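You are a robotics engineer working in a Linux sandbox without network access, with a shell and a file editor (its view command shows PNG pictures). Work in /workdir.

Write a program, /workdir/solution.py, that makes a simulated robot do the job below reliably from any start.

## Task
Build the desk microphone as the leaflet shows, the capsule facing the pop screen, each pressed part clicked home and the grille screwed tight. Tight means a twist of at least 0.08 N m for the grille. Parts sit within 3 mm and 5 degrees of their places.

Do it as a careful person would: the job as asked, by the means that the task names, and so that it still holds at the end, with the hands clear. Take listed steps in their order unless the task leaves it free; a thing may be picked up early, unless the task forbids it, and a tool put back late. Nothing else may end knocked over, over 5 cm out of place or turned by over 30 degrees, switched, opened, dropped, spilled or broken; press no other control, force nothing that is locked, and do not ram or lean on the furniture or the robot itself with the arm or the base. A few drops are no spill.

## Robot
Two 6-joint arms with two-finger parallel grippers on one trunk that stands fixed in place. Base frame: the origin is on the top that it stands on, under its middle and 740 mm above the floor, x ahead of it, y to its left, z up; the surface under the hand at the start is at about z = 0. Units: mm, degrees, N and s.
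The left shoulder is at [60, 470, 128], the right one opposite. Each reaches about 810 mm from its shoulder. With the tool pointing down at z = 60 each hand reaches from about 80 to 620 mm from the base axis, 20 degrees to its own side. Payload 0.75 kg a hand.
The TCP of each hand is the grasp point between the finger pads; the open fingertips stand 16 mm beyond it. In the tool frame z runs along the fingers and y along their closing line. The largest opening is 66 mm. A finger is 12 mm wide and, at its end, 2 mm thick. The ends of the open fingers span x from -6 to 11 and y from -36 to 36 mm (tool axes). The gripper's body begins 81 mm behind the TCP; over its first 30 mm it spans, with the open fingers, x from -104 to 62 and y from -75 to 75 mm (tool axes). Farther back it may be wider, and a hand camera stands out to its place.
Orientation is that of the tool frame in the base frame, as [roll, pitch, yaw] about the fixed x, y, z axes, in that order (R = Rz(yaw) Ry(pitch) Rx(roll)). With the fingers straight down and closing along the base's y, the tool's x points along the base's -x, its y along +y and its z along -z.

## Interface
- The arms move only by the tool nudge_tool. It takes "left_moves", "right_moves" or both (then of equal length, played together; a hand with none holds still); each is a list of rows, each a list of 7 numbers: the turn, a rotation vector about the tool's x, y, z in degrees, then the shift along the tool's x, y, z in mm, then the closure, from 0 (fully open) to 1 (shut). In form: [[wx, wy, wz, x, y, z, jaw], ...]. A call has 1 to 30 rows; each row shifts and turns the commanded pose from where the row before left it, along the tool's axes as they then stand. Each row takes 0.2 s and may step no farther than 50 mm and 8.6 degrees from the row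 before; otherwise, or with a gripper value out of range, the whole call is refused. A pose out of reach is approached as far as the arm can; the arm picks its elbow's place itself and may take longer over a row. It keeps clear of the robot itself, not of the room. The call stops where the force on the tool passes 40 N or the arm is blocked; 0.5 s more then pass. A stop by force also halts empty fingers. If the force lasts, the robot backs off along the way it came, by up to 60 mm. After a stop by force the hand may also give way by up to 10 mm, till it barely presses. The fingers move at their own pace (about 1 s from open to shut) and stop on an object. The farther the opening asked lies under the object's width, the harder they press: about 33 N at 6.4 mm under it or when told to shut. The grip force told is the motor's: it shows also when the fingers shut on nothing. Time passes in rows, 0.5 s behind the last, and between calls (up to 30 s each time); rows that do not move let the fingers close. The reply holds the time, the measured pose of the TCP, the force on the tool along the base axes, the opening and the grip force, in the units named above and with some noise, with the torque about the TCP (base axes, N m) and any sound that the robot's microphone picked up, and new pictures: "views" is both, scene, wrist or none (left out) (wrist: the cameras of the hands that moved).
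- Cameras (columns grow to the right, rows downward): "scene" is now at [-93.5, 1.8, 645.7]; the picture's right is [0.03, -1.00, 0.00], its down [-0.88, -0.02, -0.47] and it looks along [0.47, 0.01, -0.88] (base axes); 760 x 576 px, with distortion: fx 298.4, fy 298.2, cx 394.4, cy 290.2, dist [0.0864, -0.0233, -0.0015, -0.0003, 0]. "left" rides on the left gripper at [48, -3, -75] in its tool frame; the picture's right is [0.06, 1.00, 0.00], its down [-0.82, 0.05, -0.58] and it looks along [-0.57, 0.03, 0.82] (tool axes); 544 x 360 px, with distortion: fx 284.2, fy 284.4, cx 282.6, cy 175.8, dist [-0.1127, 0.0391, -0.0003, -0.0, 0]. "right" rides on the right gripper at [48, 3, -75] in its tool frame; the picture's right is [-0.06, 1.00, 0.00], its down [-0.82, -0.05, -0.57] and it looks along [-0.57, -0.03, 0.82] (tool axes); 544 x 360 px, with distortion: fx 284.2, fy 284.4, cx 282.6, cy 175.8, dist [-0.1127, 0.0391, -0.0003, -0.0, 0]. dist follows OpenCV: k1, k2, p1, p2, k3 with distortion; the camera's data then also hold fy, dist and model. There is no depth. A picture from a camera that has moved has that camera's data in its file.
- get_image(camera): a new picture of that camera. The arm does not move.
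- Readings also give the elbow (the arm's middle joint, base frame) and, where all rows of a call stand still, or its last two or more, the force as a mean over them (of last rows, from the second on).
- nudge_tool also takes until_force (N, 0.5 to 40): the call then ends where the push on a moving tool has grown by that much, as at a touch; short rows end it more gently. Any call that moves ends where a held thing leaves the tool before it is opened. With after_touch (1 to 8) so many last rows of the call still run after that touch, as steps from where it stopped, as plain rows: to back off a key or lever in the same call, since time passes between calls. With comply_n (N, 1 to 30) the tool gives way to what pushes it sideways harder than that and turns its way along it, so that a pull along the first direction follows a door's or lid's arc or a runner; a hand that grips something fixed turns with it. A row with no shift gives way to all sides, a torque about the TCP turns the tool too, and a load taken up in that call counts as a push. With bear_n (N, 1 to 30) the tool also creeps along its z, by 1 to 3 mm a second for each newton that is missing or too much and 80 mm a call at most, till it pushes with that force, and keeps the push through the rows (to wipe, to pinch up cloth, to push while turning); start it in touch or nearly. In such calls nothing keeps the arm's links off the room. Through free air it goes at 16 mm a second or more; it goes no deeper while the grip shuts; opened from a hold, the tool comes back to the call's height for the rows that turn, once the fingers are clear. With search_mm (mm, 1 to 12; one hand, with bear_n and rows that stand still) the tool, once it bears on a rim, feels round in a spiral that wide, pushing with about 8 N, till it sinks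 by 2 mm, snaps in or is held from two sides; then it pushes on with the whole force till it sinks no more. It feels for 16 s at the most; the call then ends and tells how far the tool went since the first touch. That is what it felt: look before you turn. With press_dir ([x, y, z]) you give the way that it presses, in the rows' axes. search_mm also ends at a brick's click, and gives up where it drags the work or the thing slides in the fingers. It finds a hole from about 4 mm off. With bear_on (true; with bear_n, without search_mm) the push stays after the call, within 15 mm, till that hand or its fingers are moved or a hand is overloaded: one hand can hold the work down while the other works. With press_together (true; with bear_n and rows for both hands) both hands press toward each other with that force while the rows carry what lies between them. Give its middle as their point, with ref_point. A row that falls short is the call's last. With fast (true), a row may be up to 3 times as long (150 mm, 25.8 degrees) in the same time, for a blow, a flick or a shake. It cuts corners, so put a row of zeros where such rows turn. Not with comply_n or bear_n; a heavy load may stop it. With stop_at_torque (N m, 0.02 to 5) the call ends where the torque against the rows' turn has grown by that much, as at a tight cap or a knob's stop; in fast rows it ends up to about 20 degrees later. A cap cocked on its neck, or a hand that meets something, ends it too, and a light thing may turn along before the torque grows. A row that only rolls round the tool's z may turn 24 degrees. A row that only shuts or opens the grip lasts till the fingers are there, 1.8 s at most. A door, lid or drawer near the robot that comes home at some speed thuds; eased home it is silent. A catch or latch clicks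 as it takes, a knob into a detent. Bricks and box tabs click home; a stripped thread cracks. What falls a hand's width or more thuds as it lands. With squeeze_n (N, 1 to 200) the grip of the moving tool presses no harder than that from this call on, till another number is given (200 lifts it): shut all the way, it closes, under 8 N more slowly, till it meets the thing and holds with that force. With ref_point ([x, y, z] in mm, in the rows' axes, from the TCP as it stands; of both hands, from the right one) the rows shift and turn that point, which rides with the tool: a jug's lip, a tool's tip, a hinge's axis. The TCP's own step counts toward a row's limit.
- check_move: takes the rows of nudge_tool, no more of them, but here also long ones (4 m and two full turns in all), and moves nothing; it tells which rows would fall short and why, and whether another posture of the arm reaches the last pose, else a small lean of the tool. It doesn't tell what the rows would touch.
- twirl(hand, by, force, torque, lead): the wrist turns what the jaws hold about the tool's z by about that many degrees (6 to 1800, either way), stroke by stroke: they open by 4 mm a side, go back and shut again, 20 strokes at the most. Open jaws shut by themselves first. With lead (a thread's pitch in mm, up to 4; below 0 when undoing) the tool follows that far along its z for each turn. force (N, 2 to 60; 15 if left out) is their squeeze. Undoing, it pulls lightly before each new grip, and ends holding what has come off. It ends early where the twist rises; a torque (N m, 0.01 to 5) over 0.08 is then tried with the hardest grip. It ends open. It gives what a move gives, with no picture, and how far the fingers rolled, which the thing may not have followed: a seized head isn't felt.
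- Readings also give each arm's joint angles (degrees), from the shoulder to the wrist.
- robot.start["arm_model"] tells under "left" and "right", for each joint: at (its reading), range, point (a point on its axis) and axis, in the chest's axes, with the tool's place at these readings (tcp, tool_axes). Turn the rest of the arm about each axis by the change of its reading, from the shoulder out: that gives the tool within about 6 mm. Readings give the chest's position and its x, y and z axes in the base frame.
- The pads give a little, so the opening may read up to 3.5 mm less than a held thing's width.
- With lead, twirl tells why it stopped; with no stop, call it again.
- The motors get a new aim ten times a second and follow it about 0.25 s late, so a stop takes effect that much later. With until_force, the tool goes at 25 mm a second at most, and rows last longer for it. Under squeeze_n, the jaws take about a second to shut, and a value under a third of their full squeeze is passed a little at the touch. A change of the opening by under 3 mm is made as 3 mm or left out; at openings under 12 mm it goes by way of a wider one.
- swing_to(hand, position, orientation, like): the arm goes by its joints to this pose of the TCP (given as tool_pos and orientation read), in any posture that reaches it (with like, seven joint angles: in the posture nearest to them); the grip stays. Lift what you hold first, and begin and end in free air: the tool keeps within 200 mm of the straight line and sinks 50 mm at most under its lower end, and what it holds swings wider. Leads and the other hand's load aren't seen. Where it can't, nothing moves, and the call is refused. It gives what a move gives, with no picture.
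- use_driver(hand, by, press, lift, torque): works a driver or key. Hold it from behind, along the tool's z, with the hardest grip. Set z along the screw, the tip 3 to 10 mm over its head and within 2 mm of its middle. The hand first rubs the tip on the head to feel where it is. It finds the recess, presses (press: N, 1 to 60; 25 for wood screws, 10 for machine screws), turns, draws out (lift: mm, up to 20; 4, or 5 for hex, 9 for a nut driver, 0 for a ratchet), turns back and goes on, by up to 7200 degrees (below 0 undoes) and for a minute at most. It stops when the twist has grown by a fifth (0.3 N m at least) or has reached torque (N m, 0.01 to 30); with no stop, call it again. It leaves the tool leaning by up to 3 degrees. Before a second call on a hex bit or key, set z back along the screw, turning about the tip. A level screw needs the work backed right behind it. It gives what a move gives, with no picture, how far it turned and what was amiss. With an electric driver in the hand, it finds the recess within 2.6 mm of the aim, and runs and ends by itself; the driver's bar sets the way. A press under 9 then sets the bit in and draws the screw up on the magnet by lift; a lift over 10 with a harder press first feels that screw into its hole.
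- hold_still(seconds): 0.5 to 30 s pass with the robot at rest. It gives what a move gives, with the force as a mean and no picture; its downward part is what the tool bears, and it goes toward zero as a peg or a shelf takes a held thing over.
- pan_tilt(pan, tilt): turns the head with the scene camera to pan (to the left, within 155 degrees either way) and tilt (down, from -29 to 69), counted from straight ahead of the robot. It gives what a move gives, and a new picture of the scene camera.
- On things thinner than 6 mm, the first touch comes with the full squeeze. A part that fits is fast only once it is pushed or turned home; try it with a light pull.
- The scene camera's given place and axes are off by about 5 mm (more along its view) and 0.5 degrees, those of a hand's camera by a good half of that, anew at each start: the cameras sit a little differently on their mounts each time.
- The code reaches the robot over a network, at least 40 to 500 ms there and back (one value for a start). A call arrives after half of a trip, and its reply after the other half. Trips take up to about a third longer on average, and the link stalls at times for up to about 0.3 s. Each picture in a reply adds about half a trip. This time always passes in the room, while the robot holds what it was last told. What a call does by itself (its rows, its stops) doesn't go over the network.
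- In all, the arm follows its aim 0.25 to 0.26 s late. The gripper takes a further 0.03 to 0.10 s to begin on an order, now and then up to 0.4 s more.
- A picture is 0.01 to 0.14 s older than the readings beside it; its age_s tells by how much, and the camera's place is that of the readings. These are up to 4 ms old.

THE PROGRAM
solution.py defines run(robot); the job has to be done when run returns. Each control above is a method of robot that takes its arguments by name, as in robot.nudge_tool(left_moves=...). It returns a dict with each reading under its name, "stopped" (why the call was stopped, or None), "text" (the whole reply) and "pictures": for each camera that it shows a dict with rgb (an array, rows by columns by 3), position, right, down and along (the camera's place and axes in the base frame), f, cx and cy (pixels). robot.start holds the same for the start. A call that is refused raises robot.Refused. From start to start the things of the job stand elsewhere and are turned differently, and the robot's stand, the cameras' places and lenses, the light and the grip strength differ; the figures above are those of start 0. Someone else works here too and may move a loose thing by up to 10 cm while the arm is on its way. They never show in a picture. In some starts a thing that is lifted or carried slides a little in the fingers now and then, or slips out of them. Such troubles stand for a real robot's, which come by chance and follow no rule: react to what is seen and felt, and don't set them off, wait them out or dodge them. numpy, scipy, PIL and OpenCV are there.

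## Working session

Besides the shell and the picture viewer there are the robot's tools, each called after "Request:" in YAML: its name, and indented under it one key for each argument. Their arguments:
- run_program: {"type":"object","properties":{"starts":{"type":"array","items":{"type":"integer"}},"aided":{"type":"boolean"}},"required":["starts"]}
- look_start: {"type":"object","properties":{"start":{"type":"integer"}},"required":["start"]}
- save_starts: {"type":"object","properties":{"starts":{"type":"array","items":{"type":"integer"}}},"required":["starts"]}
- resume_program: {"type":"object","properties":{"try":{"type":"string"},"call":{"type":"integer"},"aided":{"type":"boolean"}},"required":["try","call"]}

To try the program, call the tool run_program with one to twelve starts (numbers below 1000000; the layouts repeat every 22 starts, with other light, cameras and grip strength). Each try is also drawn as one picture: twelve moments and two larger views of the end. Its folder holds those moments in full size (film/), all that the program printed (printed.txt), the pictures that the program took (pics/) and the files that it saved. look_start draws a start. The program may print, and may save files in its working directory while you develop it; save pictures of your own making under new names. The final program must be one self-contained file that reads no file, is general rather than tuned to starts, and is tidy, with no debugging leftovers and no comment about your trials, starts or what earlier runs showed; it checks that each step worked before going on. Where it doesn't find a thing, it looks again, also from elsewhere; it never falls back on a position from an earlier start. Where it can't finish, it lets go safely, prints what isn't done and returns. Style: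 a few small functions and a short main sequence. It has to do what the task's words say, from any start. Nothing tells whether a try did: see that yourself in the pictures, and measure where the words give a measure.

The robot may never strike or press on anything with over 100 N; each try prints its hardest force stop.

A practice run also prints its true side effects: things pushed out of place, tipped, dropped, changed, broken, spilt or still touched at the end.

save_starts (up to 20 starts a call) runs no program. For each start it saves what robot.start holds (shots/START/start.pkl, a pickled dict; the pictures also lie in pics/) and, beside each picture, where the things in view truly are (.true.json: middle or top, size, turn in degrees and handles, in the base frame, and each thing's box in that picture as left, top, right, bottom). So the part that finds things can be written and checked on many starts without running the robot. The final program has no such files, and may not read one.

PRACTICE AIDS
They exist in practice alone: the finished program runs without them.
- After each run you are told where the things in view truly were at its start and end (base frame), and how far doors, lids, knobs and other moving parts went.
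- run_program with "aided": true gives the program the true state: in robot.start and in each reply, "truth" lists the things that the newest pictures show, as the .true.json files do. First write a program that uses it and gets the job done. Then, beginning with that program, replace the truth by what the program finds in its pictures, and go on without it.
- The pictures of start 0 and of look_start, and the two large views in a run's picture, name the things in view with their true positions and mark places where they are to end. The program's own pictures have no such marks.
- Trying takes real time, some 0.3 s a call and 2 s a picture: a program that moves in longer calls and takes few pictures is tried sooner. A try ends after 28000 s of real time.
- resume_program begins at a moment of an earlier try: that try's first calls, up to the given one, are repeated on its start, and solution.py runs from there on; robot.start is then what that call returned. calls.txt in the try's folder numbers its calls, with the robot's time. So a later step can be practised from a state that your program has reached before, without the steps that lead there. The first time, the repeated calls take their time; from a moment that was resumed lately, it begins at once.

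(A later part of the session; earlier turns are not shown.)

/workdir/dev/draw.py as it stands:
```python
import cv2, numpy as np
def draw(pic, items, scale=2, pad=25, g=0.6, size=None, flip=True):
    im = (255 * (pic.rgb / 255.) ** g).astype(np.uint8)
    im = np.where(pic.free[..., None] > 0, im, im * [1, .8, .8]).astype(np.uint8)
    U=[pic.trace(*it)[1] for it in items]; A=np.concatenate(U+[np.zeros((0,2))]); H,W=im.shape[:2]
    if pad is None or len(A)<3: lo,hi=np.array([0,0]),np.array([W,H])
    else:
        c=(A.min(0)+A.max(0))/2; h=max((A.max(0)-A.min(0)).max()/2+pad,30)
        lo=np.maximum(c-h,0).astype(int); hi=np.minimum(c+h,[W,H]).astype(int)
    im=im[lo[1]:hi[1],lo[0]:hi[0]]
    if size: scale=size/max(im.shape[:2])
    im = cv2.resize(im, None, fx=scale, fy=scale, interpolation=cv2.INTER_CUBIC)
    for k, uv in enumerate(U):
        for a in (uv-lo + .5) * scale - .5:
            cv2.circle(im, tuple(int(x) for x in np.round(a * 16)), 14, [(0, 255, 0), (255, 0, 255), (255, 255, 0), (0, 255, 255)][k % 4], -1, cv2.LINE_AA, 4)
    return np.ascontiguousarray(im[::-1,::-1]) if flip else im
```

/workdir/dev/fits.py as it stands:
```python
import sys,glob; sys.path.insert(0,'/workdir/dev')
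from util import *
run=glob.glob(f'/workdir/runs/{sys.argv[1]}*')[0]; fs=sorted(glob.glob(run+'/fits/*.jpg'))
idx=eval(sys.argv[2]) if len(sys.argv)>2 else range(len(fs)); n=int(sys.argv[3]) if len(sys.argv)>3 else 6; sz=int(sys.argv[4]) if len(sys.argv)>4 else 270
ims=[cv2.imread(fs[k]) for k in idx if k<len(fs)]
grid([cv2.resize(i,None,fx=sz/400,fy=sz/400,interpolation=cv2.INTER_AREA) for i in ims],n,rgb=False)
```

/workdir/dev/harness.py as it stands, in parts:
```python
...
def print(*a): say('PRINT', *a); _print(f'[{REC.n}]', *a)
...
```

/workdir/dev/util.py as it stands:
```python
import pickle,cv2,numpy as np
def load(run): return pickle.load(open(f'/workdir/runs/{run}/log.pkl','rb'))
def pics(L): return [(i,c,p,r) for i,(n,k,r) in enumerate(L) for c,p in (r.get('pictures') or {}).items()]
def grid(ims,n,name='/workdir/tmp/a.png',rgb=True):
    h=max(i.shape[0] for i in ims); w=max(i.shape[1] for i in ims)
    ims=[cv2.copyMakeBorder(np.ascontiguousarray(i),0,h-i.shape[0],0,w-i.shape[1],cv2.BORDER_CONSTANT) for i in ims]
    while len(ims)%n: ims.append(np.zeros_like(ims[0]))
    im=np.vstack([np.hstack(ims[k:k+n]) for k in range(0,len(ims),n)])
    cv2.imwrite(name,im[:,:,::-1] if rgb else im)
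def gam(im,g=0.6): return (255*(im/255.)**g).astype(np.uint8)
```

```bash
cd /workdir; cat src/30_pictures*; cat dev/harness.py dev/load.py dev/brief.py dev/t5.py
```

```text
# ---------------------------------------------------------------- pictures

SEEN, UNSEEN = 0.2, 0.3  # the share of an outline that has to lie on edges, and that of one out of view
FINGER = np.array([[17.4, 19.7, -25], [9.2, 2.1, 16], [9.2, 0, 16], [-0.5, 0, 16], [-22.7, 6.1, -45]])


def finger_corners(opening):
    return [(FINGER + Y * opening / 2) * [1, side, 1] for side in (1, -1)]


class Picture:
    """One camera picture, with the means to fit shapes to its edges. Poses here are in the camera's frame."""

    def __init__(self, data):
        self.rgb = data['rgb']
        axes = Rotation.from_matrix(np.column_stack([data['right'], data['down'], data['along']])).as_matrix()
        self.camera = pose(data['position'], axes)
        self.lens = np.array([[data['f'], 0, data['cx']], [0, data['fy'], data['cy']], [0, 0, 1]])
        self.distortion = np.asarray(data['dist'], float)
        self.tone = np.sqrt(cv2.GaussianBlur(self.rgb.astype(np.float32), (0, 0), 0.7) + 4)
        self.light = cv2.GaussianBlur((self.rgb.astype(np.float32) / 255) ** 2.2, (0, 0), 0.7)
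        self.free = np.ones(self.rgb.shape[:2], np.uint8)
        self.maps = None

    def project(self, points):
        k1, k2, p1, p2, k3 = self.distortion
        x, y = (points[..., :2] / np.maximum(points[..., 2:], 5)).T
        r = np.minimum(x * x + y * y, 2.5)
        g = 1 + r * (k1 + r * (k2 + r * k3))
        g += 2 * np.clip(p1 * y + p2 * x, -0.01, 0.01)
        bent = np.array([x * g + p2 * r, y * g + p1 * r])
        return bent.T * np.diag(self.lens)[:2] + self.lens[:2, 2]

    def rays(self, pixels):
        xy = cv2.undistortPoints(np.asarray(pixels, float).reshape(-1, 1, 2), self.lens, self.distortion)[:, 0]
        return np.c_[xy, np.ones(len(xy))]

    def shows(self, pixels):
        u, v = np.round(pixels).astype(int).T
        height, width = self.free.shape
        return (u.clip(3, width - 4) == u) & (v.clip(3, height - 4) == v) & (self.free[v % height, u % width] > 0)

    def mask_fingers(self, hand, opening):
        for corners, aside in zip(finger_corners(opening), (2000, -2000)):
            uv = self.project(apply(hand, corners))
            out = uv[1] + 1.6 * (uv[0] - uv[1])
            shade = np.int32([[out, *uv[1:4], uv[3] + 1.6 * (uv[4] - uv[3]), [aside, 900], [aside, out[1]]]])
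            cv2.fillPoly(self.free, shade, 0)
            cv2.polylines(self.free, shade, True, 0, 7)

    def silhouette(self, shape, T):
        mask = np.zeros_like(self.free)
        for solid in shape:
            corners = apply(T @ solid.frame, solid.corners())
            if corners[:, 2].max() > 20:
                cv2.fillConvexPoly(mask, cv2.convexHull(self.project(corners).round().astype(np.int32)), 1)
        return mask

    def tints(self, bare):
        """For each pixel: how much lighter, redder and bluer it is than the bare pixels, and the first squared."""
        logs = np.log(self.tone ** 2 + 4)
        red, green, blue = np.moveaxis(logs - np.median(logs[bare], 0), 2, 0)
        light = (red + green + blue) / 3
        return np.dstack([light, red - green, blue - green, light ** 2])

    def trace(self, shape, T, cover=()):
        """The edge points that should show, with their pixels, normals and weights."""
        eye = inv(T)[:3, 3]
        p, t, w = outline(shape, eye)
        seen = apply(T, p)
        for solid in cover:
            w = w * ~solid.hides(seen, np.zeros(3), 1.0)
        uv = self.project(seen)
        normal = unit(self.project(apply(T, p + 0.1 * t)) - uv)[:, ::-1] * [1, -1]
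        keep = (w > 0.02) & self.shows(uv) & (seen[:, 2] > 20)
        return p[keep], uv[keep], normal[keep], w[keep]

    def nearest_edges(self, uv, normal, spread):
        """For each pixel, how far along its normal the likeliest edge lies and how clear it is.

        Edges are chosen by tone, so that dark ones count, and placed by light, so that blur does not move them.
        """
        reach = np.ceil(2.5 * spread) + 2.5
        steps = np.arange(-reach, reach + 0.01, 0.5)
        across = np.array([-1.2, 0, 1.2])[:, None] * (normal[:, ::-1] * [1, -1])[:, None, None]
        at = (uv[:, None, None] + steps[:, None, None] * normal[:, None, None] + across).reshape(len(uv), -1, 2)
        slopes = []
        for image in (self.tone, self.light):
            line = cv2.remap(image, at.astype(np.float32), None, cv2.INTER_LINEAR, borderMode=cv2.BORDER_REPLICATE)
            line = line.reshape(len(uv), -1, 3, 3).mean(2)
            change = line[:, 2:] - line[:, :-2]
            slope = np.sqrt(change.mean(2) ** 2 + 3 * change.var(2))
            slopes.append((slope[:, :-2], slope[:, 1:-1], slope[:, 2:]))
        rows, steps = np.arange(len(uv)), steps[2:-2]
        a, b, c = slopes[0]
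        merit = ((b >= a) & (b > c)) * np.sqrt(np.maximum(b - 0.04, 0)) * np.exp(-0.5 * (steps / spread) ** 2)
        chosen = merit.argmax(1)
        clear = (merit.max(1) > 0) * (1 - 0.04 / (b[rows, chosen] ** 2 + 0.04))
        a, b, c = slopes[1]
        nearness = ((b >= a) & (b > c)) * np.maximum(1.6 - abs(steps - steps[chosen, None]), 0)
        peak = rows, nearness.argmax(1)
        exact = steps[peak[1]] + (a - c)[peak] / 4 / np.minimum((a - 2 * b + c)[peak], -1e-9)
        return np.where(nearness.max(1) > 0, exact, steps[chosen]), clear

    def edge_maps(self):
        """How much each pixel looks like an edge, for twelve directions."""
        if self.maps is None:
            tone = cv2.GaussianBlur(self.tone, (0, 0), 0.8)
            gx, gy = (cv2.Sobel(tone, cv2.CV_32F, k, 1 - k, scale=1 / 8) for k in (1, 0))
            xx, xy, yy = (gx * gx).mean(2), (gx * gy).mean(2), (gy * gy).mean(2)
            slopes = np.sqrt([abs(xx * c * c + 2 * xy * c * s + yy * s * s)
                              for c, s in np.float32(turn(Z, np.arange(0, 180, 15))[:, :2, 0])])
            maps = np.tanh(np.maximum(slopes - np.roll(slopes, 6, 0), 0) / 0.2)
            self.maps = np.where(self.free > 0, maps, np.float32(0.15))
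        return self.maps

    def votes(self, shape, T, reach, cover=()):
        """How well the outline matches when shifted by up to reach pixels, and its middle pixel."""
        _, uv, normal, w = self.trace(shape, T, cover)
        size = 2 * reach + 1
        total = np.zeros((size, size), np.float32)
        if len(uv) < 10:
            return total, self.lens[:2, 2]
        maps, (height, width) = self.edge_maps(), self.free.shape
        for (u, v), k, weight in zip(np.round(uv).astype(int) - reach, np.round(heading(normal.T) / 15) % 12, w):
            patch = maps[int(k), max(v, 0):v + size, max(u, 0):u + size]
            total[max(-v, 0):height - v, max(-u, 0):width - u] += np.float32(weight) * (patch - np.float32(0.15))
        return total / w.sum(), uv.mean(0)

    def slide(self, shape, T, reach, cover=()):
        """The best shift of the whole outline across the picture: its score and the pose."""
        votes, middle = self.votes(shape, T, reach, cover)
        step = np.array(np.unravel_index(votes.argmax(), votes.shape))[::-1] - reach
        a, b = unit(self.rays([middle, middle + step]))
        return votes.max(), twist(np.r_[np.degrees(np.cross(a, b)), 0, 0, 0]) @ T

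    def slot_turn(self, T, length, cover=()):
        """By how much T has to be turned for the straight edges round its origin to run along its y axis."""
        turns = np.arange(-90, 90, 0.5)
        grid = np.stack(np.meshgrid(np.linspace(-4.5, 4.5, 31), np.linspace(-0.5, 0.5, 27) * length, [0]), -1)
        points = apply(T @ turn(Z, turns), grid.reshape(-1, 3))
        pixels, few = self.project(points), points[::30, ::10].reshape(-1, 3)
        hidden = ~self.shows(self.project(few)) | np.any([solid.hides(few, np.zeros(3)) for solid in cover], 0)
        if hidden.mean() > 0.1 or T[:3, 2] @ unit(T[:3, 3]) > -0.35:
            return 0
        tones = cv2.remap(self.tone.mean(2), pixels.astype(np.float32), None, cv2.INTER_CUBIC)
        return turns[(np.diff(tones.reshape(-1, 27, 31).mean(1)) ** 2).sum(1).argmax()]

    def motion(self, T, points):
        """How the pixels of the points move with each of the six twists of T."""
        nudged = [points + 0.01 * np.radians(np.cross(axis, points)) for axis in np.eye(3)]
        nudged += [points + 0.01 * axis for axis in np.eye(3)]
        return np.stack([self.project(apply(T, p)) - self.project(apply(T, points)) for p in nudged], -1) / 0.01

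    def refine(self, shape, T, prior, covariance, spreads=(4, 3, 2, 1.5, 1.2, 1.2), cover=()):
        """Draws the outline onto the edges: the share that found one, the pose and its covariance.

        Where little of the outline is in view, the share tends to UNSEEN.
        """
        known = inv(covariance)
        for spread in spreads:
            p, uv, normal, weight = self.trace(shape, T, cover)
            if len(p) < 10:
                return UNSEEN, prior, covariance
            offset, clear = self.nearest_edges(uv, normal, spread)
            J, strayed, step = np.einsum('ni,nij->nj', normal, self.motion(T, p)), between(prior, T), np.zeros(6)
            for _ in range(5):
                w = weight * clear / (1 + ((offset - J @ step) / (0.6 * spread)) ** 2) ** 2
                H = J.T * w @ J / 4 + known
                step = np.linalg.solve(H, J.T * w @ offset / 4 - known @ strayed)
            T = T @ twist(step)
        return (w.sum() + 10 * UNSEEN) / (weight.sum() + 10), T, inv(H)

    def fit(self, shape, prior, covariance, cover=(), tries=40):
        """Searches all the poses that the covariance allows; gives what refine gives."""
        points = self.trace(shape, prior, cover)[0]
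        if len(points) < 10:
            return UNSEEN, prior, covariance
        motion = self.motion(prior, points)
        blur = np.sqrt(np.einsum('nij,jk,nik->ni', motion, covariance, motion).max())
        starts = [prior]
        if blur > 1.5:
            draws = np.random.default_rng(0).multivariate_normal(np.zeros(6), covariance, min(tries, int(3 * blur)))
            middle = motion.mean(0)
            draws -= draws @ middle.T @ inv(middle @ covariance @ middle.T) @ middle @ covariance
            slid = [self.slide(shape, prior @ twist(v), int(min(3 * blur + 2, 110)), cover) for v in (0 * draws[0], *draws)]
            starts += [T for _, T in sorted(slid, key=lambda s: -s[0])[:4]]
        fits = [self.refine(shape, T, prior, covariance, cover=cover) for T in starts]
        return max(fits, key=lambda f: f[0] - 0.002 * between(prior, f[1]) @ inv(covariance) @ between(prior, f[1]))




# ================================================================ development harness
import pickle, os, sys, time, traceback, glob
sys.path.insert(0, '/workdir/dev')
from draw import draw
np.set_printoptions(precision=2, suppress=True, linewidth=220)
TRUE = {'foot': 'microphone foot', 'rack': 'parts rack', 'leaflet': 'microphone leaflet'}
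class Rec:
    def __init__(s, robot):
        s._r = robot; s.start = robot.start; s.Refused = robot.Refused; s.n = 0; s.t = robot.start['time']; s.truth = {}; s.note(robot.start); s.log = []; s.last=robot.start
    def note(s, r):
        for t in r.get('truth') or []: s.truth[t['name']] = t
    def __getattr__(s, n):
        if n.startswith('__'): raise AttributeError(n)
        f = getattr(s._r, n)
        def g(**k):
            if s.n > 1150: raise SystemError('too many calls')
            try: r = f(**k)
            except s.Refused as e: say('REFUSED', n, e); s.n += 1; raise
            s.n += 1; s.t = r.get('time', s.t); s.note(r); s.last=r
            s.log.append((n, k, {a: b for a, b in r.items() if a != 'pictures'}))
            if r.get('heard'): say('   SOUND', r['heard'])
            if n == 'twirl': say('   twirl', r[k['hand'] + '_tool_pos'], r['stopped'], r.get('fingers rolled'))
            elif r.get('stopped'): say('   STOPPED', r['stopped'])
            return r
        return g
REC = None; FITS = []; SEARCHES = []
LOGF = None
def say(*a):
    global LOGF
    LOGF = LOGF or open('dev.txt', 'w')
    _print(f'[{REC.n} {REC.t:.0f}]' if REC else '', *a, file=LOGF, flush=True)
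_print = print
def print(*a): say('PRINT', *a); _print(f'[{REC.n}]', *a)
def picdata(p): return dict(png=cv2.imencode('.png', p.rgb)[1], free=np.packbits(p.free), lens=p.lens, dist=p.distortion, camera=p.camera.copy())
def coverdata(cover): return [(c.round,c.half,c.frame,c.bore,c.mark) for c in cover]
_fit = Picture.fit
def fit(self, shape, prior, covariance, cover=(), tries=40):
    t = time.process_time(); out = _fit(self, shape, prior, covariance, cover, tries)
    if tries != 40: return out
    fr = sys._getframe(2); th = fr.f_locals.get('thing') or fr.f_locals['arm'].load; name = getattr(th, 'name', '?')
    say(f'  fit{len(FITS)} {fr.f_code.co_name} {name} q={out[0]:.2f} d', between(prior, out[1]), 'prior', np.sqrt(np.diag(covariance)).round(1), f'{time.process_time()-t:.1f}s')
    im = draw(self, [(shape, out[1], cover)], size=400, pad=20)
    cv2.putText(im, f'{len(FITS)} {name} {out[0]:.2f}', (4, 16), 0, .55, (255, 255, 0), 1, cv2.LINE_AA)
    os.makedirs('fits', exist_ok=True); cv2.imwrite(f'fits/{len(FITS):03d}.jpg', im[..., ::-1])
    FITS.append(dict(picdata(self), name=name, fn=fr.f_code.co_name, prior=prior, cov=covariance, out=out, cover=coverdata(cover), n=REC.n))
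    return out
Picture.fit = fit
traced_slot = Picture.slot_turn
def slot_turn(self, *a):
    r = traced_slot(self, *a)
    if sys._getframe(2).f_code.co_name != 'sharpen': say('      slot', r)
    return r
Picture.slot_turn = slot_turn
def truth_of(thing): return REC.truth.get(TRUE.get(thing.name, thing.name))
def miss(thing, T=None):
    t = truth_of(thing)
    if t is None: return '?'
    p = apply(thing.pose() if T is None else T, thing.points()); d = (p.min(0) + p.max(0)) / 2 - t['centre']
    return f'{np.linalg.norm(d[:2]):.0f}' + ('!!' if np.linalg.norm(d[:2]) > 20 and thing.name != 'leaflet' else '')
def wrap(main):
    def run(robot):
        global REC
        REC = Rec(robot)
        try: main(REC)
        except Exception: say(traceback.format_exc()); _print(traceback.format_exc()[-900:])
        pickle.dump(FITS, open('fits.pkl', 'wb')); pickle.dump(REC.log, open('calls.pkl', 'wb'))
        _print('calls', REC.n, 'time', REC.t, 'cpu', round(time.process_time()))
    return run
Rec.__getstate__ = lambda s: {}
def traced(owner, name, after=None, before=None):
    f = owner[name] if isinstance(owner, dict) else getattr(owner, name)
    def g(*a, **k):
        if before: before(*a, **k)
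        r = f(*a, **k)
        if after: after(r, *a, **k)
        return r
    if isinstance(owner, dict): owner[name] = g
    else: setattr(owner, name, g)
G = globals(); AIM = [None]
def _cmd(r, arm, commands, **k):
    extra = [l for l in arm.reply['text'].split('\n') if not re.match(r'(left_|right_|time|chest|head|left joints|right joints|truth|stops so far)', l) and l.strip()]
    if AIM[0] is not None:
        T, p = AIM[0]; say('     ', sys._getframe(2).f_code.co_name, 'off', apply(arm.tool(), [p])[0] - apply(T, [p])[0], 'rot', between(T, arm.tool())[:3].round(1), 'F', arm.force, 'op', arm.opening, *extra)
    elif extra and 'views' not in k: say('     ', *extra)
traced(Arm, 'command', _cmd)
def _aim(arm, T, p=PAD, *a, **k): AIM[0] = (T, p)
def _noaim(*a, **k): AIM[0] = None
traced(Arm, 'settle', _noaim, _aim)
traced(Arm, 'press', _noaim, lambda arm, p, depth, *a, **k: (_aim(arm, shift(z=-depth) @ arm.tool(), p), say('    press', round(depth, 1))))
traced(Arm, 'follow', None, _noaim)
traced(Arm, 'grip', lambda r, arm, o, **k: say('    grip', round(o, 1), '->', arm.opening, arm.reply[arm.side + '_grasp_force']))
def show(w): return f'{w.cost:.1f} {w.arm.side} w{w.grasp.width} tip {w.tip} tilt {lean(w.start @ turn(X, 180)):.0f} {lean(w.goal @ turn(X, 180)):.0f} {w.arm.solve(w.start).round()} {w.arm.solve(w.goal).round()} to {w.goal[:3, 3].round()}'
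traced(G, 'plan', lambda w, b, p, **k: say('  plan', show(w)))
for _n in ('pick', 'set_down', 'fit_on', 'push_home', 'screw_down', 'inspect', 'locate'):
    traced(G, _n, None, lambda b, p, *a, _n=_n: say(' ' + _n.upper(), p.name))
traced(G, 'sweep', None, lambda b, ps: [p for p in ps if p not in b.standing] and say(' SWEEP', [p.name for p in ps if p not in b.standing]))
def _best(r, s):
    r = r[0] if r else (0,)
    if r[0] > 0.1: say(f'    search {s.thing.name} {r[0]:.2f} at', r[1][:3, 3].round(), f'lean {lean(r[1]):.0f} miss', miss(s.thing, r[1]))
    else: say(f'    search {s.thing.name} {r[0]:.2f}')
traced(Search, 'finds', _best)
traced(Bench, 'place', lambda r, b, t, T, rest, sg: sg == 3 and say('    placed', t.name, T[:3, 3].round(), f'lean {lean(T):.0f} miss', miss(t)))
traced(G, 'still_there', lambda r, b, p, t: r or t not in b.standing or say(f'    doubt {t.name} {t.score:.2f} miss', miss(t)))
HEAD = []
def _head(p, b, pan, tilt):
    say('   head', pan, tilt); HEAD.append((p, REC.n))
traced(G, 'head_picture', _head, lambda *a: _noaim())
def _survey(r, b):
    say('  survey', ' '.join(f'{t.name.split()[-1]}:' + (f'{t.score:.2f}/{miss(t)}' if t in b.standing else 'NONE') for t in b.loose))
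    p, n = HEAD[0]; HEAD.clear(); os.makedirs('heads', exist_ok=True)
    cv2.imwrite(f'heads/{n:04d}.jpg', draw(p, [(t.solids(), inv(p.camera) @ t.pose()) for t in b.standing], scale=2, pad=None, flip=False)[..., ::-1])
traced(G, 'survey', _survey)
def _seated(r, b, p):
    if p in b.standing and sys._getframe(2).f_code.co_name == 'advance' and np.linalg.norm((p.pose() - b.foot.pose() @ p.seat)[:3, 3]) < 40:
        say('   seated', r, 'home', p.home, between(b.foot.pose() @ b.seat(p, p.pose()), p.pose()))
traced(Bench, 'seated', _seated)
traced(Bench, 'join', lambda r, b, p: say('  JOINED', p.name, truth_of(p) and {k: v for k, v in truth_of(p).items() if k in ('centre', 'yaw', 'size')}))
class Pk(pickle.Pickler):
    def persistent_id(s, o):
        if o is REC: return 'REC'
        if isinstance(o, type) and G.get(o.__name__) is o and o.__name__ != 'Rotation': return o.__name__
class Up(pickle.Unpickler):
    def persistent_load(s, n): return G[n]
def checkpoint(bench, part):
    for arm in bench.arms: arm.reply = {a: b for a, b in arm.reply.items() if a != 'pictures'}
    k = bench.parts.index(part)
    with open(f'ck{k}.pkl', 'wb') as f: Pk(f).dump((bench, k, REC.n, REC.t))
    say(f'==== {k} {part.name}')
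traced(G, 'install', None, checkpoint)
def restore(robot):
    """the newest checkpoint whose arms stand as the robot does now"""
    for path in sorted(glob.glob('/workdir/runs/*/ck*.pkl'), key=os.path.getmtime)[::-1][:900]:
        try: bench, k, n, t = Up(open(path, 'rb')).load()
        except Exception: continue
        if all(np.abs(np.array(a.reply[a.side + '_tool_pos']) - robot.start[a.side + '_tool_pos']).max() < 4 for a in bench.arms) and abs(t - robot.start['time']) < 4:
            robot.n = n; say('restored', path)
            for old, new in zip([bench.foot, *bench.parts], [make_foot(), *make_parts()]):
                if old in bench.parts[k:]:
                    for key, v in new.__dict__.items():
                        if key not in ('spot', 'rest', 'home', 'fitted', 'laid', 'astray', 'not_at', 'score', 'views'): setattr(old, key, v)
            return bench, k
    raise Exception('no checkpoint')
_run = run
def main(robot):
    if robot.start['time'] == 0: return _run(robot)
    bench, k = restore(robot)
    try:
        for part in bench.parts[k:k + UPTO]: install(bench, part)
    except Trouble as t: print('Stopped', t)
    clear_hands(bench)
UPTO = 11
run = wrap(main)
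import sys,glob,pickle; sys.path.insert(0,'/workdir/dev')
from util import *
from mock import Mock
for f in sorted(glob.glob('/workdir/src/*.py')): exec(compile(open(f).read(),f,'exec'))
np.set_printoptions(precision=2, suppress=True, linewidth=200)
from draw import draw
LAY=pickle.load(open('/workdir/dev/layouts.pkl','rb'))
def repic(f):
    c=f['camera']; L=f['lens']
    p=Picture(dict(rgb=cv2.imdecode(f['png'],1),right=c[:3,0],down=c[:3,1],along=c[:3,2],position=c[:3,3],f=L[0,0],fy=L[1,1],cx=L[0,2],cy=L[1,2],dist=f['dist']))
    p.free=np.unpackbits(f['free'])[:p.free.size].reshape(p.free.shape); return p
def recover(f):
    out=[]
    for rnd,half,frame,bore,mark in f['cover']:
        s=object.__new__(Solid); s.round,s.half,s.frame,s.bore,s.mark=rnd,half,frame,bore,mark; out.append(s)
    return out
def fits(*runs): return [f for r in runs for d in glob.glob(f'/workdir/runs/{r}*') for f in pickle.load(open(d+'/fits.pkl','rb'))]
from scipy.spatial import cKDTree
def bundle(make,d,F,fixed=(),its=6,cov=None,show=None):
    d=np.array(d,float); free=[k for k in range(len(d)) if k not in fixed]
    views=[[repic(f),f['out'][1],f['cov'] if cov is None else cov,f['prior'],recover(f)] for f in F]
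    for it in range(its):
        A=np.eye(len(free))*.3; b=np.zeros(len(free)); Q=[]
        sh=make(*d); alt=[make(*(d+1e-3*np.eye(len(d))[k])) for k in free]
        for v in views:
            pic,T,C,P,cv=v
            q,T,_=pic.refine(sh,T,P,C,(4,3,2,1.5,1.2) if it in (0,2) else (2,1.5,1.2),cv); v[1]=T; Q.append(q)
            p,uv,n,w0=pic.trace(sh,T,cv)
            if len(p)<10 or q<.25: continue
            sp=1.5 if it>1 else 3
            off,st=pic.nearest_edges(uv,n,sp); w=w0*st/(1+(off/sp)**2)**2
            J=np.einsum('ni,nij->nj',n,pic.motion(T,p)); D=[]
            for a in alt:
                p2=outline(a,inv(T)[:3,3])[0]; dist,k=cKDTree(p2).query(p)
                D.append(np.where(dist<.005,((pic.project(apply(T,p2[k]))-uv)*n).sum(1)/1e-3,0))
            D=np.array(D).T; Hi=inv(J.T*w@J+4*inv(C)); r=off-J@Hi@(J.T*w@off-4*inv(C)@between(P,T)); D2=D-J@Hi@(J.T*w@D)
            A+=D.T*w@D2; b+=D.T*w@r
        d[free]+=np.linalg.solve(A,b)
    import inspect
    print(', '.join(f'{n}={x:.2f}' for n,x in zip(inspect.signature(make).parameters,d)),'| q',np.mean(Q).round(2),np.min(Q).round(2))
    return [draw(v[0],[(make(*d),v[1],v[4])],size=330,pad=8) for v in views],d,views
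TRUE = {'foot': 'microphone foot', 'rack': 'parts rack', 'leaflet': 'microphone leaflet'}
def usual(th): return shift(z=6.2) if th.name in ('circuit board', 'pop screen') else th.resting(th.tips[0])
def shot(n):
    s=pickle.load(open(f'/workdir/shots/{n}/start.pkl','rb'))
    tr={t['name']:t for t in json.load(open(glob.glob(f'/workdir/shots/{n}/pics/*scene.true.json')[0]))['things']}
    return s,tr
import json,os
def filepic(path):
    d=json.load(open(path+'.json')); d['rgb']=cv2.imread(path+'.png')[...,::-1].copy(); return Picture(d)
class _Up(pickle.Unpickler):
    def persistent_load(s,n): return None if n=='REC' else globals()[n]
def ck(run,k):
    b=_Up(open(glob.glob(f'/workdir/runs/{run}')[0]+f'/ck{k}.pkl','rb')).load()
    for old,new in zip([b[0].foot,b[0].leaflet,b[0].rack,*b[0].parts],[make_foot(),make_leaflet(),make_rack(),*make_parts()]):
        for key,v in new.__dict__.items():
            if key not in ('spot','rest','home','fitted','laid','astray','not_at','score','views'): setattr(old,key,v)
    return b
import sys,re,glob
# brief.py RUN part [max lines]: condensed log of one part
d=glob.glob(f'/workdir/runs/{sys.argv[1]}')[0]; on=False; out=[]; last=None; pr=[]
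for l in open(d+'/dev.txt'):
    l=l.rstrip()
    if '====' in l: on=l.split('====')[1].split()[0]==sys.argv[2]
    if not on or 'search' in l and 'head' or 'survey' in l or '  head ' in l or 'grip' in l and 'grip 0' not in l: continue
    m=re.search(r'settle off (\[.*?\]) rot (\[.*?\])',l)
    if m: last=m[1]+m[2]; continue
    m=re.search(r'press off \[(.*?)\].*F \[(.*?)\]',l)
    if m:
        o=[float(x) for x in m[1].split()]; F=[float(x) for x in m[2].split()]
        pr.append(f'({o[0]:.1f},{o[1]:.1f}){o[2]:.1f}/{F[2]:.0f}'+'*'*('snap' in l)); continue
    if pr: out.append('      '+' '.join(pr)); pr=[]
    if re.search(r'    press \S+$',l): out.append(re.sub(r'\s+',' ',l+' settled '+str(last))); continue
    m=re.search(r'(fit\d+) (\w+) (.*) q=(\S+) d (\[.*?\]) prior \[(.*?)\]',l)
    if m:
        if m[2]=='check_hold' and max(float(x) for x in m[6].split())>2.6: out[-1]+=f' /{m[4]}'; continue
        out.append(f'{m[1]} {m[2][:4]} {m[3].split()[-1]} {m[4]} '+' '.join(f'{float(x):.1f}' for x in m[5][1:-1].split())); continue
    out.append(re.sub(r'\s+',' ',l)[:200])
print('\n'.join(out[:int(sys.argv[3]) if len(sys.argv)>3 else 60]))
```

```bash
cd /workdir; python dev/brief.py 024_start20 9 60 | tail -32; echo ------; python dev/brief.py 024_start14 8 70
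```

```text
fit186 chec grille 0.53 -0.0 -0.0 0.0 -0.0 -0.0 0.1 /0.56 /0.56
fit189 look foot 0.62 0.1 -0.1 -0.0 -0.0 -0.0 -0.2
[511 739] press 12.4 settled [ 0.31 -0.05 -0.58][0.1 0.2 0.2]
      (0.2,0.6)10.5/0 (0.1,0.5)7.7/1 (-0.0,-0.2)4.8/2 (0.4,-0.6)3.3/3 (0.4,-0.6)3.3/4 (0.3,-0.6)3.2/8 (0.3,-0.5)3.2/13
fit190 chec grille 0.46 0.0 -0.3 -0.0 0.4 0.0 0.1 /0.55 /0.55
fit193 look foot 0.66 0.1 -0.1 0.1 -0.1 -0.0 -0.2
fit194 look foot 0.61 0.1 -0.1 0.1 -0.2 0.0 -0.3
fit195 look grille 0.61 -0.1 -0.2 0.0 0.0 0.2 -0.1
[527 754] seated True home False [-0.01 -1.84 -0.19 -0.41 0.13 3.74]
[527 754] SCREW_DOWN grille
fit196 look foot 0.66 0.0 -0.0 0.0 0.2 0.2 -0.0
fit197 look grille 0.36 -0.1 -0.1 0.0 0.3 -0.1 0.0
[536 834] twirl [258.3, -7.3, 175.6] None 215.0
[536 834] PRINT Trying again: the right arm does not reach far enough.
[536 834] LOCATE grille
[536 834] PRINT Trying again: the right arm finds no clear way.
[536 834] LOCATE grille
[536 834] PRINT Trying again: the right arm finds no clear way.
[536 834] LOCATE grille
[536 834] PRINT Trying again: the right arm finds no clear way.
[536 834] LOCATE grille
[536 834] PRINT Trying again: the right arm finds no clear way.
[536 834] LOCATE grille
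[536 834] PRINT Trying again: the right arm finds no clear way.
[536 834] LOCATE grille
[536 834] PRINT Trying again: the right arm finds no clear way.
[536 834] LOCATE grille
[536 834] PRINT Trying again: the right arm finds no clear way.
[536 834] LOCATE grille
[536 834] PRINT Trying again: the right arm finds no clear way.
[536 834] PRINT Stopped: the grille could not be fitted. Not fitted: grille, pop screen
[536 834] PRINT The hands are not clear: the right arm finds no clear way.
------
[446 673] ==== 8 capsule
[446 673] LOCATE capsule
[449 680] INSPECT capsule
[453 684] placed capsule [ 354. -221. 6.] lean 90 miss 5
fit158 look capsule 0.57 0.1 -0.0 -0.0 -0.0 0.0 0.0
[455 684] plan 5.1 right w32 tip None tilt 45 45 [ 57. 41. 80. -27. 94. 144.] [ 89. 33. 61. -43. 91. -84.] to [200. 27. 186.]
[455 684] PICK capsule
fit159 look capsule 0.54 0.0 0.0 0.0 0.5 0.3 0.5
[463 705] grip 0 -> 30.1 33.1
fit160 chec capsule 0.56 0.6 -0.0 -0.6 -0.3 0.4 -0.1 /0.56 /0.58
[465 709] FIT_ON capsule
[467 712] STOPPED stopped in row 6 (right hand): the held thing left the tool; the commanded pose is now the measured one
[467 712] PRINT Trying again: the capsule slipped out of the fingers.
[469 714] LOCATE capsule
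[472 720] INSPECT capsule
[484 753] placed capsule [306. -88. 6.] lean 90 miss 4
fit163 look capsule 0.25 -0.2 -0.0 0.0 0.0 0.1 1.6
[486 753] plan 5.9 right w32 tip None tilt 45 45 [ 34. 31. 99. 52. 66. -125.] [ 89. 33. 61. -43. 91. -84.] to [200. 27. 186.]
[486 753] PICK capsule
fit164 look capsule 0.06 -0.0 0.0 0.0 -0.1 0.1 -0.0
[489 775] PRINT Trying again: the capsule is not where it was.
[489 775] LOCATE capsule
[492 783] INSPECT capsule
[504 811] placed capsule [305. -87. 6.] lean 90 miss 2
fit165 look capsule 0.21 0.3 0.0 -0.0 0.0 0.0 -0.1
[506 811] plan 7.3 right w32 tip None tilt 45 45 [ 34. 33. 95. 50. 68. -126.] [ 89. 33. 61. -43. 91. -84.] to [200. 27. 186.]
[506 811] PICK capsule
fit166 look capsule 0.07 -0.1 -0.0 -0.0 0.1 -0.2 0.0
[509 835] PRINT Trying again: the capsule is not where it was.
[509 835] LOCATE capsule
[512 844] INSPECT capsule
[525 874] placed capsule [305. -90. 6.] lean 90 miss 2
fit167 look capsule 0.16 -0.7 -0.0 -0.0 0.0 -2.2 0.5
[525 874] PRINT Trying again: the capsule is not where it seemed to be.
[525 874] LOCATE capsule
[529 896] INSPECT capsule
[537 913] placed capsule [304. -86. 6.] lean 90 miss 3
fit168 look capsule 0.32 0.0 -0.0 0.0 -0.1 -0.1 0.1
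[539 913] plan 7.3 right w32 tip None tilt 30 60 [ 41. 35. 85. 31. 73. -122.] [ 93. 35. 65. -57. 92. -77.] to [199. 27. 182.]
[539 913] PICK capsule
fit169 look capsule 0.06 0.0 0.0 0.0 -0.0 0.1 -0.0
[542 928] PRINT Trying again: the capsule is not where it was.
[542 928] LOCATE capsule
[545 936] INSPECT capsule
[557 965] placed capsule [304. -88. 6.] lean 90 miss 5
fit170 look capsule 0.22 -0.8 0.0 -0.0 0.0 -0.1 -0.1
[559 965] plan 5.6 right w32 tip None tilt 45 45 [ 34. 32. 98. 51. 67. -125.] [ 89. 33. 61. -43. 91. -84.] to [200. 27. 186.]
[559 965] PICK capsule
fit171 look capsule 0.07 -0.0 0.0 0.0 -0.0 0.0 0.0
[563 994] PRINT Trying again: the capsule is not where it was.
[563 994] LOCATE capsule
[566 1002] INSPECT capsule
[578 1033] placed capsule [305. -87. 6.] lean 90 miss 4
fit172 look capsule 0.21 -0.7 0.0 0.0 -0.3 -2.8 -4.3
[580 1033] plan 4.8 right w32 tip None tilt 45 45 [ 34. 30. 101. 54. 63. -124.] [ 89. 33. 61. -43. 91. -84.] to [200. 27. 186.]
[580 1033] PICK capsule
fit173 look capsule 0.05 0.1 -0.0 -0.0 0.1 -0.1 -0.0
[583 1056] PRINT Trying again: the capsule is not where it was.
[583 1056] LOCATE capsule
[586 1064] INSPECT capsule
[594 1080] placed capsule [307. -82. 6.] lean 90 miss 4
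fit174 look capsule 0.18 0.7 0.0 0.0 -0.2 1.2 -0.3
[598 1097] placed capsule [308. -87. 6.] lean 90 miss 4
fit175 look capsule 0.19 1.4 0.0 0.0 -0.2 0.8 -5.4
[598 1097] PRINT Trying again: the capsule is not where it seemed to be.
[598 1097] LOCATE capsule
[602 1127] INSPECT capsule
[614 1158] placed capsule [305. -83. 6.] lean 90 miss 4
fit176 look capsule 0.24 0.5 0.0 -0.0 -0.0 0.1 0.1
[616 1158] plan 5.5 right w32 tip None tilt 45 45 [ 34. 32. 98. 52. 65. -124.] [ 89. 33. 61. -43. 91. -84.] to [200. 27. 186.]
```

```bash
cd /workdir; python dev/fits.py 024_start14 "range(163,171)" 4 330; python - <<'E'
import pickle,numpy as np
L=pickle.load(open('/workdir/runs/024_start20/calls.pkl','rb'))
for i in range(529,len(L)):
    n,k,r=L[i]
    print(i,n,r.get('right_tool_pos'),r.get('right_orientation'),r.get('right_joint angles'),r.get('right_opening'))
print(L[535][2]['text'][:1500])
L=pickle.load(open('/workdir/runs/024_start14/calls.pkl','rb'))
for i in range(467,500):
    for t in L[i][2].get('truth') or []:
        if t['name']=='capsule': print(i,{k:v for k,v in t.items() if k!='box'}); break
E
```

```text
529 nudge_tool [255.1, -11.8, 253.7] [179.6, 0.4, -102.7] [66.7, 34.4, 0.0, 33.8, 0.5, 111.5, -10.4] 64.9
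530 nudge_tool [255.6, -11.1, 253.7] [179.6, 0.6, -102.7] [66.7, 34.4, 0.0, 33.8, 0.5, 111.4, -10.4] 64.9
531 nudge_tool [254.7, -7.8, 221.8] [179.0, 1.0, -102.4] [66.7, 31.2, 0.0, 45.8, 1.2, 102.2, -10.7] 64.9
532 nudge_tool [257.1, -9.7, 205.8] [178.2, 0.3, -103.0] [66.1, 31.0, 0.0, 49.3, 1.8, 99.9, -10.6] 64.9
533 nudge_tool [256.7, -10.2, 204.3] [178.7, 0.9, -103.0] [66.3, 29.9, 0.0, 51.3, 1.4, 98.1, -10.6] 64.9
534 nudge_tool [256.6, -10.6, 203.8] [178.7, 0.8, -103.0] [66.3, 29.9, 0.0, 51.4, 1.4, 98.1, -10.6] 64.9
535 twirl [258.3, -7.3, 175.6] [-178.3, 1.8, 71.3] [66.2, 32.5, 0.0, 52.6, 1.5, 96.9, 175.1] 66.0
time: 834.1
left_tool_pos: [332.9, 472.4, 305.7]
left_orientation: [-177.6, 0.2, 179.9]
left_contact_force: [-0.5, -1.2, 0.2]
left_mean force: [0.01, 0.16, -0.07]
left_moment: [0.02, -0.02, 0.0]
left_opening: 64.7
left_grasp_force: 0.0
left_joint angles: [-2.3, -14.7, 0.0, 90.8, 2.4, 103.8, -1.9]
left_elbow: [40.8, 468.8, 433.1]
right_tool_pos: [258.3, -7.3, 175.6]
right_orientation: [-178.3, 1.8, 71.3]
right_contact_force: [0.4, 3.2, 0.8]
right_mean force: [1.35, 3.61, -0.44]
right_moment: [-0.02, -0.05, 0.01]
right_opening: 66.0
right_grasp_force: 0.0
right_joint angles: [66.2, 32.5, 0.0, 52.6, 1.5, 96.9, 175.1]
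right_elbow: [144.9, -277.1, 348.8]
chest position: [0.0, -0.1, 128.1]
chest axes: [[1.0, 0.0, 0.0], [0.0, 1.0, 0.0], [0.0, 0.0, 1.0]]
head pan, tilt: [-0.1, 68.8]
fingers rolled: 215.0
strokes: 5
467 {'name': 'capsule', 'centre': [323.0, -102.0, 14.0], 'size': [12.0, 32.0, 45.0], 'yaw': 42.0, 'tilt': 71, 'foot_top_z': [-9.0, 36.0]}
468 {'name': 'capsule', 'centre': [323.0, -102.0, 14.0], 'size': [12.0, 32.0, 45.0], 'yaw': 42.0, 'tilt': 71, 'foot_top_z': [-9.0, 36.0]}
469 {'name': 'capsule', 'centre': [323.0, -102.0, 14.0], 'size': [12.0, 32.0, 45.0], 'yaw': 42.0, 'tilt': 71, 'foot_top_z': [-9.0, 36.0]}
470 {'name': 'capsule', 'centre': [323.0, -102.0, 14.0], 'size': [12.0, 32.0, 45.0], 'yaw': 42.0, 'tilt': 71, 'foot_top_z': [-9.0, 36.0]}
471 {'name': 'capsule', 'centre': [323.0, -102.0, 14.0], 'size': [12.0, 32.0, 45.0], 'yaw': 42.0, 'tilt': 71, 'foot_top_z': [-9.0, 36.0]}
472 {'name': 'capsule', 'centre': [323.0, -102.0, 14.0], 'size': [12.0, 32.0, 45.0], 'yaw': 42.0, 'tilt': 71, 'foot_top_z': [-9.0, 36.0]}
473 {'name': 'capsule', 'centre': [323.0, -102.0, 14.0], 'size': [12.0, 32.0, 45.0], 'yaw': 42.0, 'tilt': 71, 'foot_top_z': [-9.0, 36.0]}
474 {'name': 'capsule', 'centre': [323.0, -102.0, 14.0], 'size': [12.0, 32.0, 45.0], 'yaw': 42.0, 'tilt': 71, 'foot_top_z': [-9.0, 36.0]}
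475 {'name': 'capsule', 'centre': [323.0, -102.0, 14.0], 'size': [12.0, 32.0, 45.0], 'yaw': 42.0, 'tilt': 71, 'foot_top_z': [-9.0, 36.0]}
476 {'name': 'capsule', 'centre': [323.0, -102.0, 14.0], 'size': [12.0, 32.0, 45.0], 'yaw': 42.0, 'tilt': 71, 'foot_top_z': [-9.0, 36.0]}
477 {'name': 'capsule', 'centre': [323.0, -102.0, 14.0], 'size': [12.0, 32.0, 45.0], 'yaw': 42.0, 'tilt': 71, 'foot_top_z': [-9.0, 36.0]}
478 {'name': 'capsule', 'centre': [323.0, -102.0, 14.0], 'size': [12.0, 32.0, 45.0], 'yaw': 42.0, 'tilt': 71, 'foot_top_z': [-9.0, 36.0]}
479 {'name': 'capsule', 'centre': [323.0, -102.0, 14.0], 'size': [12.0, 32.0, 45.0], 'yaw': 42.0, 'tilt': 71, 'foot_top_z': [-9.0, 36.0]}
480 {'name': 'capsule', 'centre': [323.0, -102.0, 14.0], 'size': [12.0, 32.0, 45.0], 'yaw': 42.0, 'tilt': 71, 'foot_top_z': [-9.0, 36.0]}
481 {'name': 'capsule', 'centre': [323.0, -102.0, 14.0], 'size': [12.0, 32.0, 45.0], 'yaw': 42.0, 'tilt': 71, 'foot_top_z': [-9.0, 36.0]}
482 {'name': 'capsule', 'centre': [323.0, -102.0, 14.0], 'size': [12.0, 32.0, 45.0], 'yaw': 42.0, 'tilt': 71, 'foot_top_z': [-9.0, 36.0]}
483 {'name': 'capsule', 'centre': [323.0, -102.0, 14.0], 'size': [12.0, 32.0, 45.0], 'yaw': 42.0, 'tilt': 71, 'foot_top_z': [-9.0, 36.0]}
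484 {'name': 'capsule', 'centre': [323.0, -102.0, 14.0], 'size': [12.0, 32.0, 45.0], 'yaw': 42.0, 'tilt': 71, 'foot_top_z': [-9.0, 36.0]}
485 {'name': 'capsule', 'centre': [323.0, -102.0, 14.0], 'size': [12.0, 32.0, 45.0], 'yaw': 42.0, 'tilt': 71, 'foot_top_z': [-9.0, 36.0]}
486 {'name': 'capsule', 'centre': [323.0, -102.0, 14.0], 'size': [12.0, 32.0, 45.0], 'yaw': 42.0, 'tilt': 71, 'foot_top_z': [-9.0, 36.0]}
487 {'name': 'capsule', 'centre': [323.0, -102.0, 14.0], 'size': [12.0, 32.0, 45.0], 'yaw': 42.0, 'tilt': 71, 'foot_top_z': [-9.0, 36.0]}
488 {'name': 'capsule', 'centre': [323.0, -102.0, 14.0], 'size': [12.0, 32.0, 45.0], 'yaw': 42.0, 'tilt': 71, 'foot_top_z': [-9.0, 36.0]}
489 {'name': 'capsule', 'centre': [323.0, -102.0, 14.0], 'size': [12.0, 32.0, 45.0], 'yaw': 42.0, 'tilt': 71, 'foot_top_z': [-9.0, 36.0]}
490 {'name': 'capsule', 'centre': [323.0, -102.0, 14.0], 'size': [12.0, 32.0, 45.0], 'yaw': 42.0, 'tilt': 71, 'foot_top_z': [-9.0, 36.0]}
491 {'name': 'capsule', 'centre': [323.0, -102.0, 14.0], 'size': [12.0, 32.0, 45.0], 'yaw': 42.0, 'tilt': 71, 'foot_top_z': [-9.0, 36.0]}
492 {'name': 'capsule', 'centre': [323.0, -102.0, 14.0], 'size': [12.0, 32.0, 45.0], 'yaw': 42.0, 'tilt': 71, 'foot_top_z': [-9.0, 36.0]}
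493 {'name': 'capsule', 'centre': [323.0, -102.0, 14.0], 'size': [12.0, 32.0, 45.0], 'yaw': 42.0, 'tilt': 71, 'foot_top_z': [-9.0, 36.0]}
494 {'name': 'capsule', 'centre': [323.0, -102.0, 14.0], 'size': [12.0, 32.0, 45.0], 'yaw': 42.0, 'tilt': 71, 'foot_top_z': [-9.0, 36.0]}
495 {'name': 'capsule', 'centre': [323.0, -102.0, 14.0], 'size': [12.0, 32.0, 45.0], 'yaw': 42.0, 'tilt': 71, 'foot_top_z': [-9.0, 36.0]}
496 {'name': 'capsule', 'centre': [323.0, -102.0, 14.0], 'size': [12.0, 32.0, 45.0], 'yaw': 42.0, 'tilt': 71, 'foot_top_z': [-9.0, 36.0]}
497 {'name': 'capsule', 'centre': [323.0, -102.0, 14.0], 'size': [12.0, 32.0, 45.0], 'yaw': 42.0, 'tilt': 71, 'foot_top_z': [-9.0, 36.0]}
498 {'name': 'capsule', 'centre': [323.0, -102.0, 14.0], 'size': [12.0, 32.0, 45.0], 'yaw': 42.0, 'tilt': 71, 'foot_top_z': [-9.0, 36.0]}
499 {'name': 'capsule', 'centre': [323.0, -102.0, 14.0], 'size': [12.0, 32.0, 45.0], 'yaw': 42.0, 'tilt': 71, 'foot_top_z': [-9.0, 36.0]}
```

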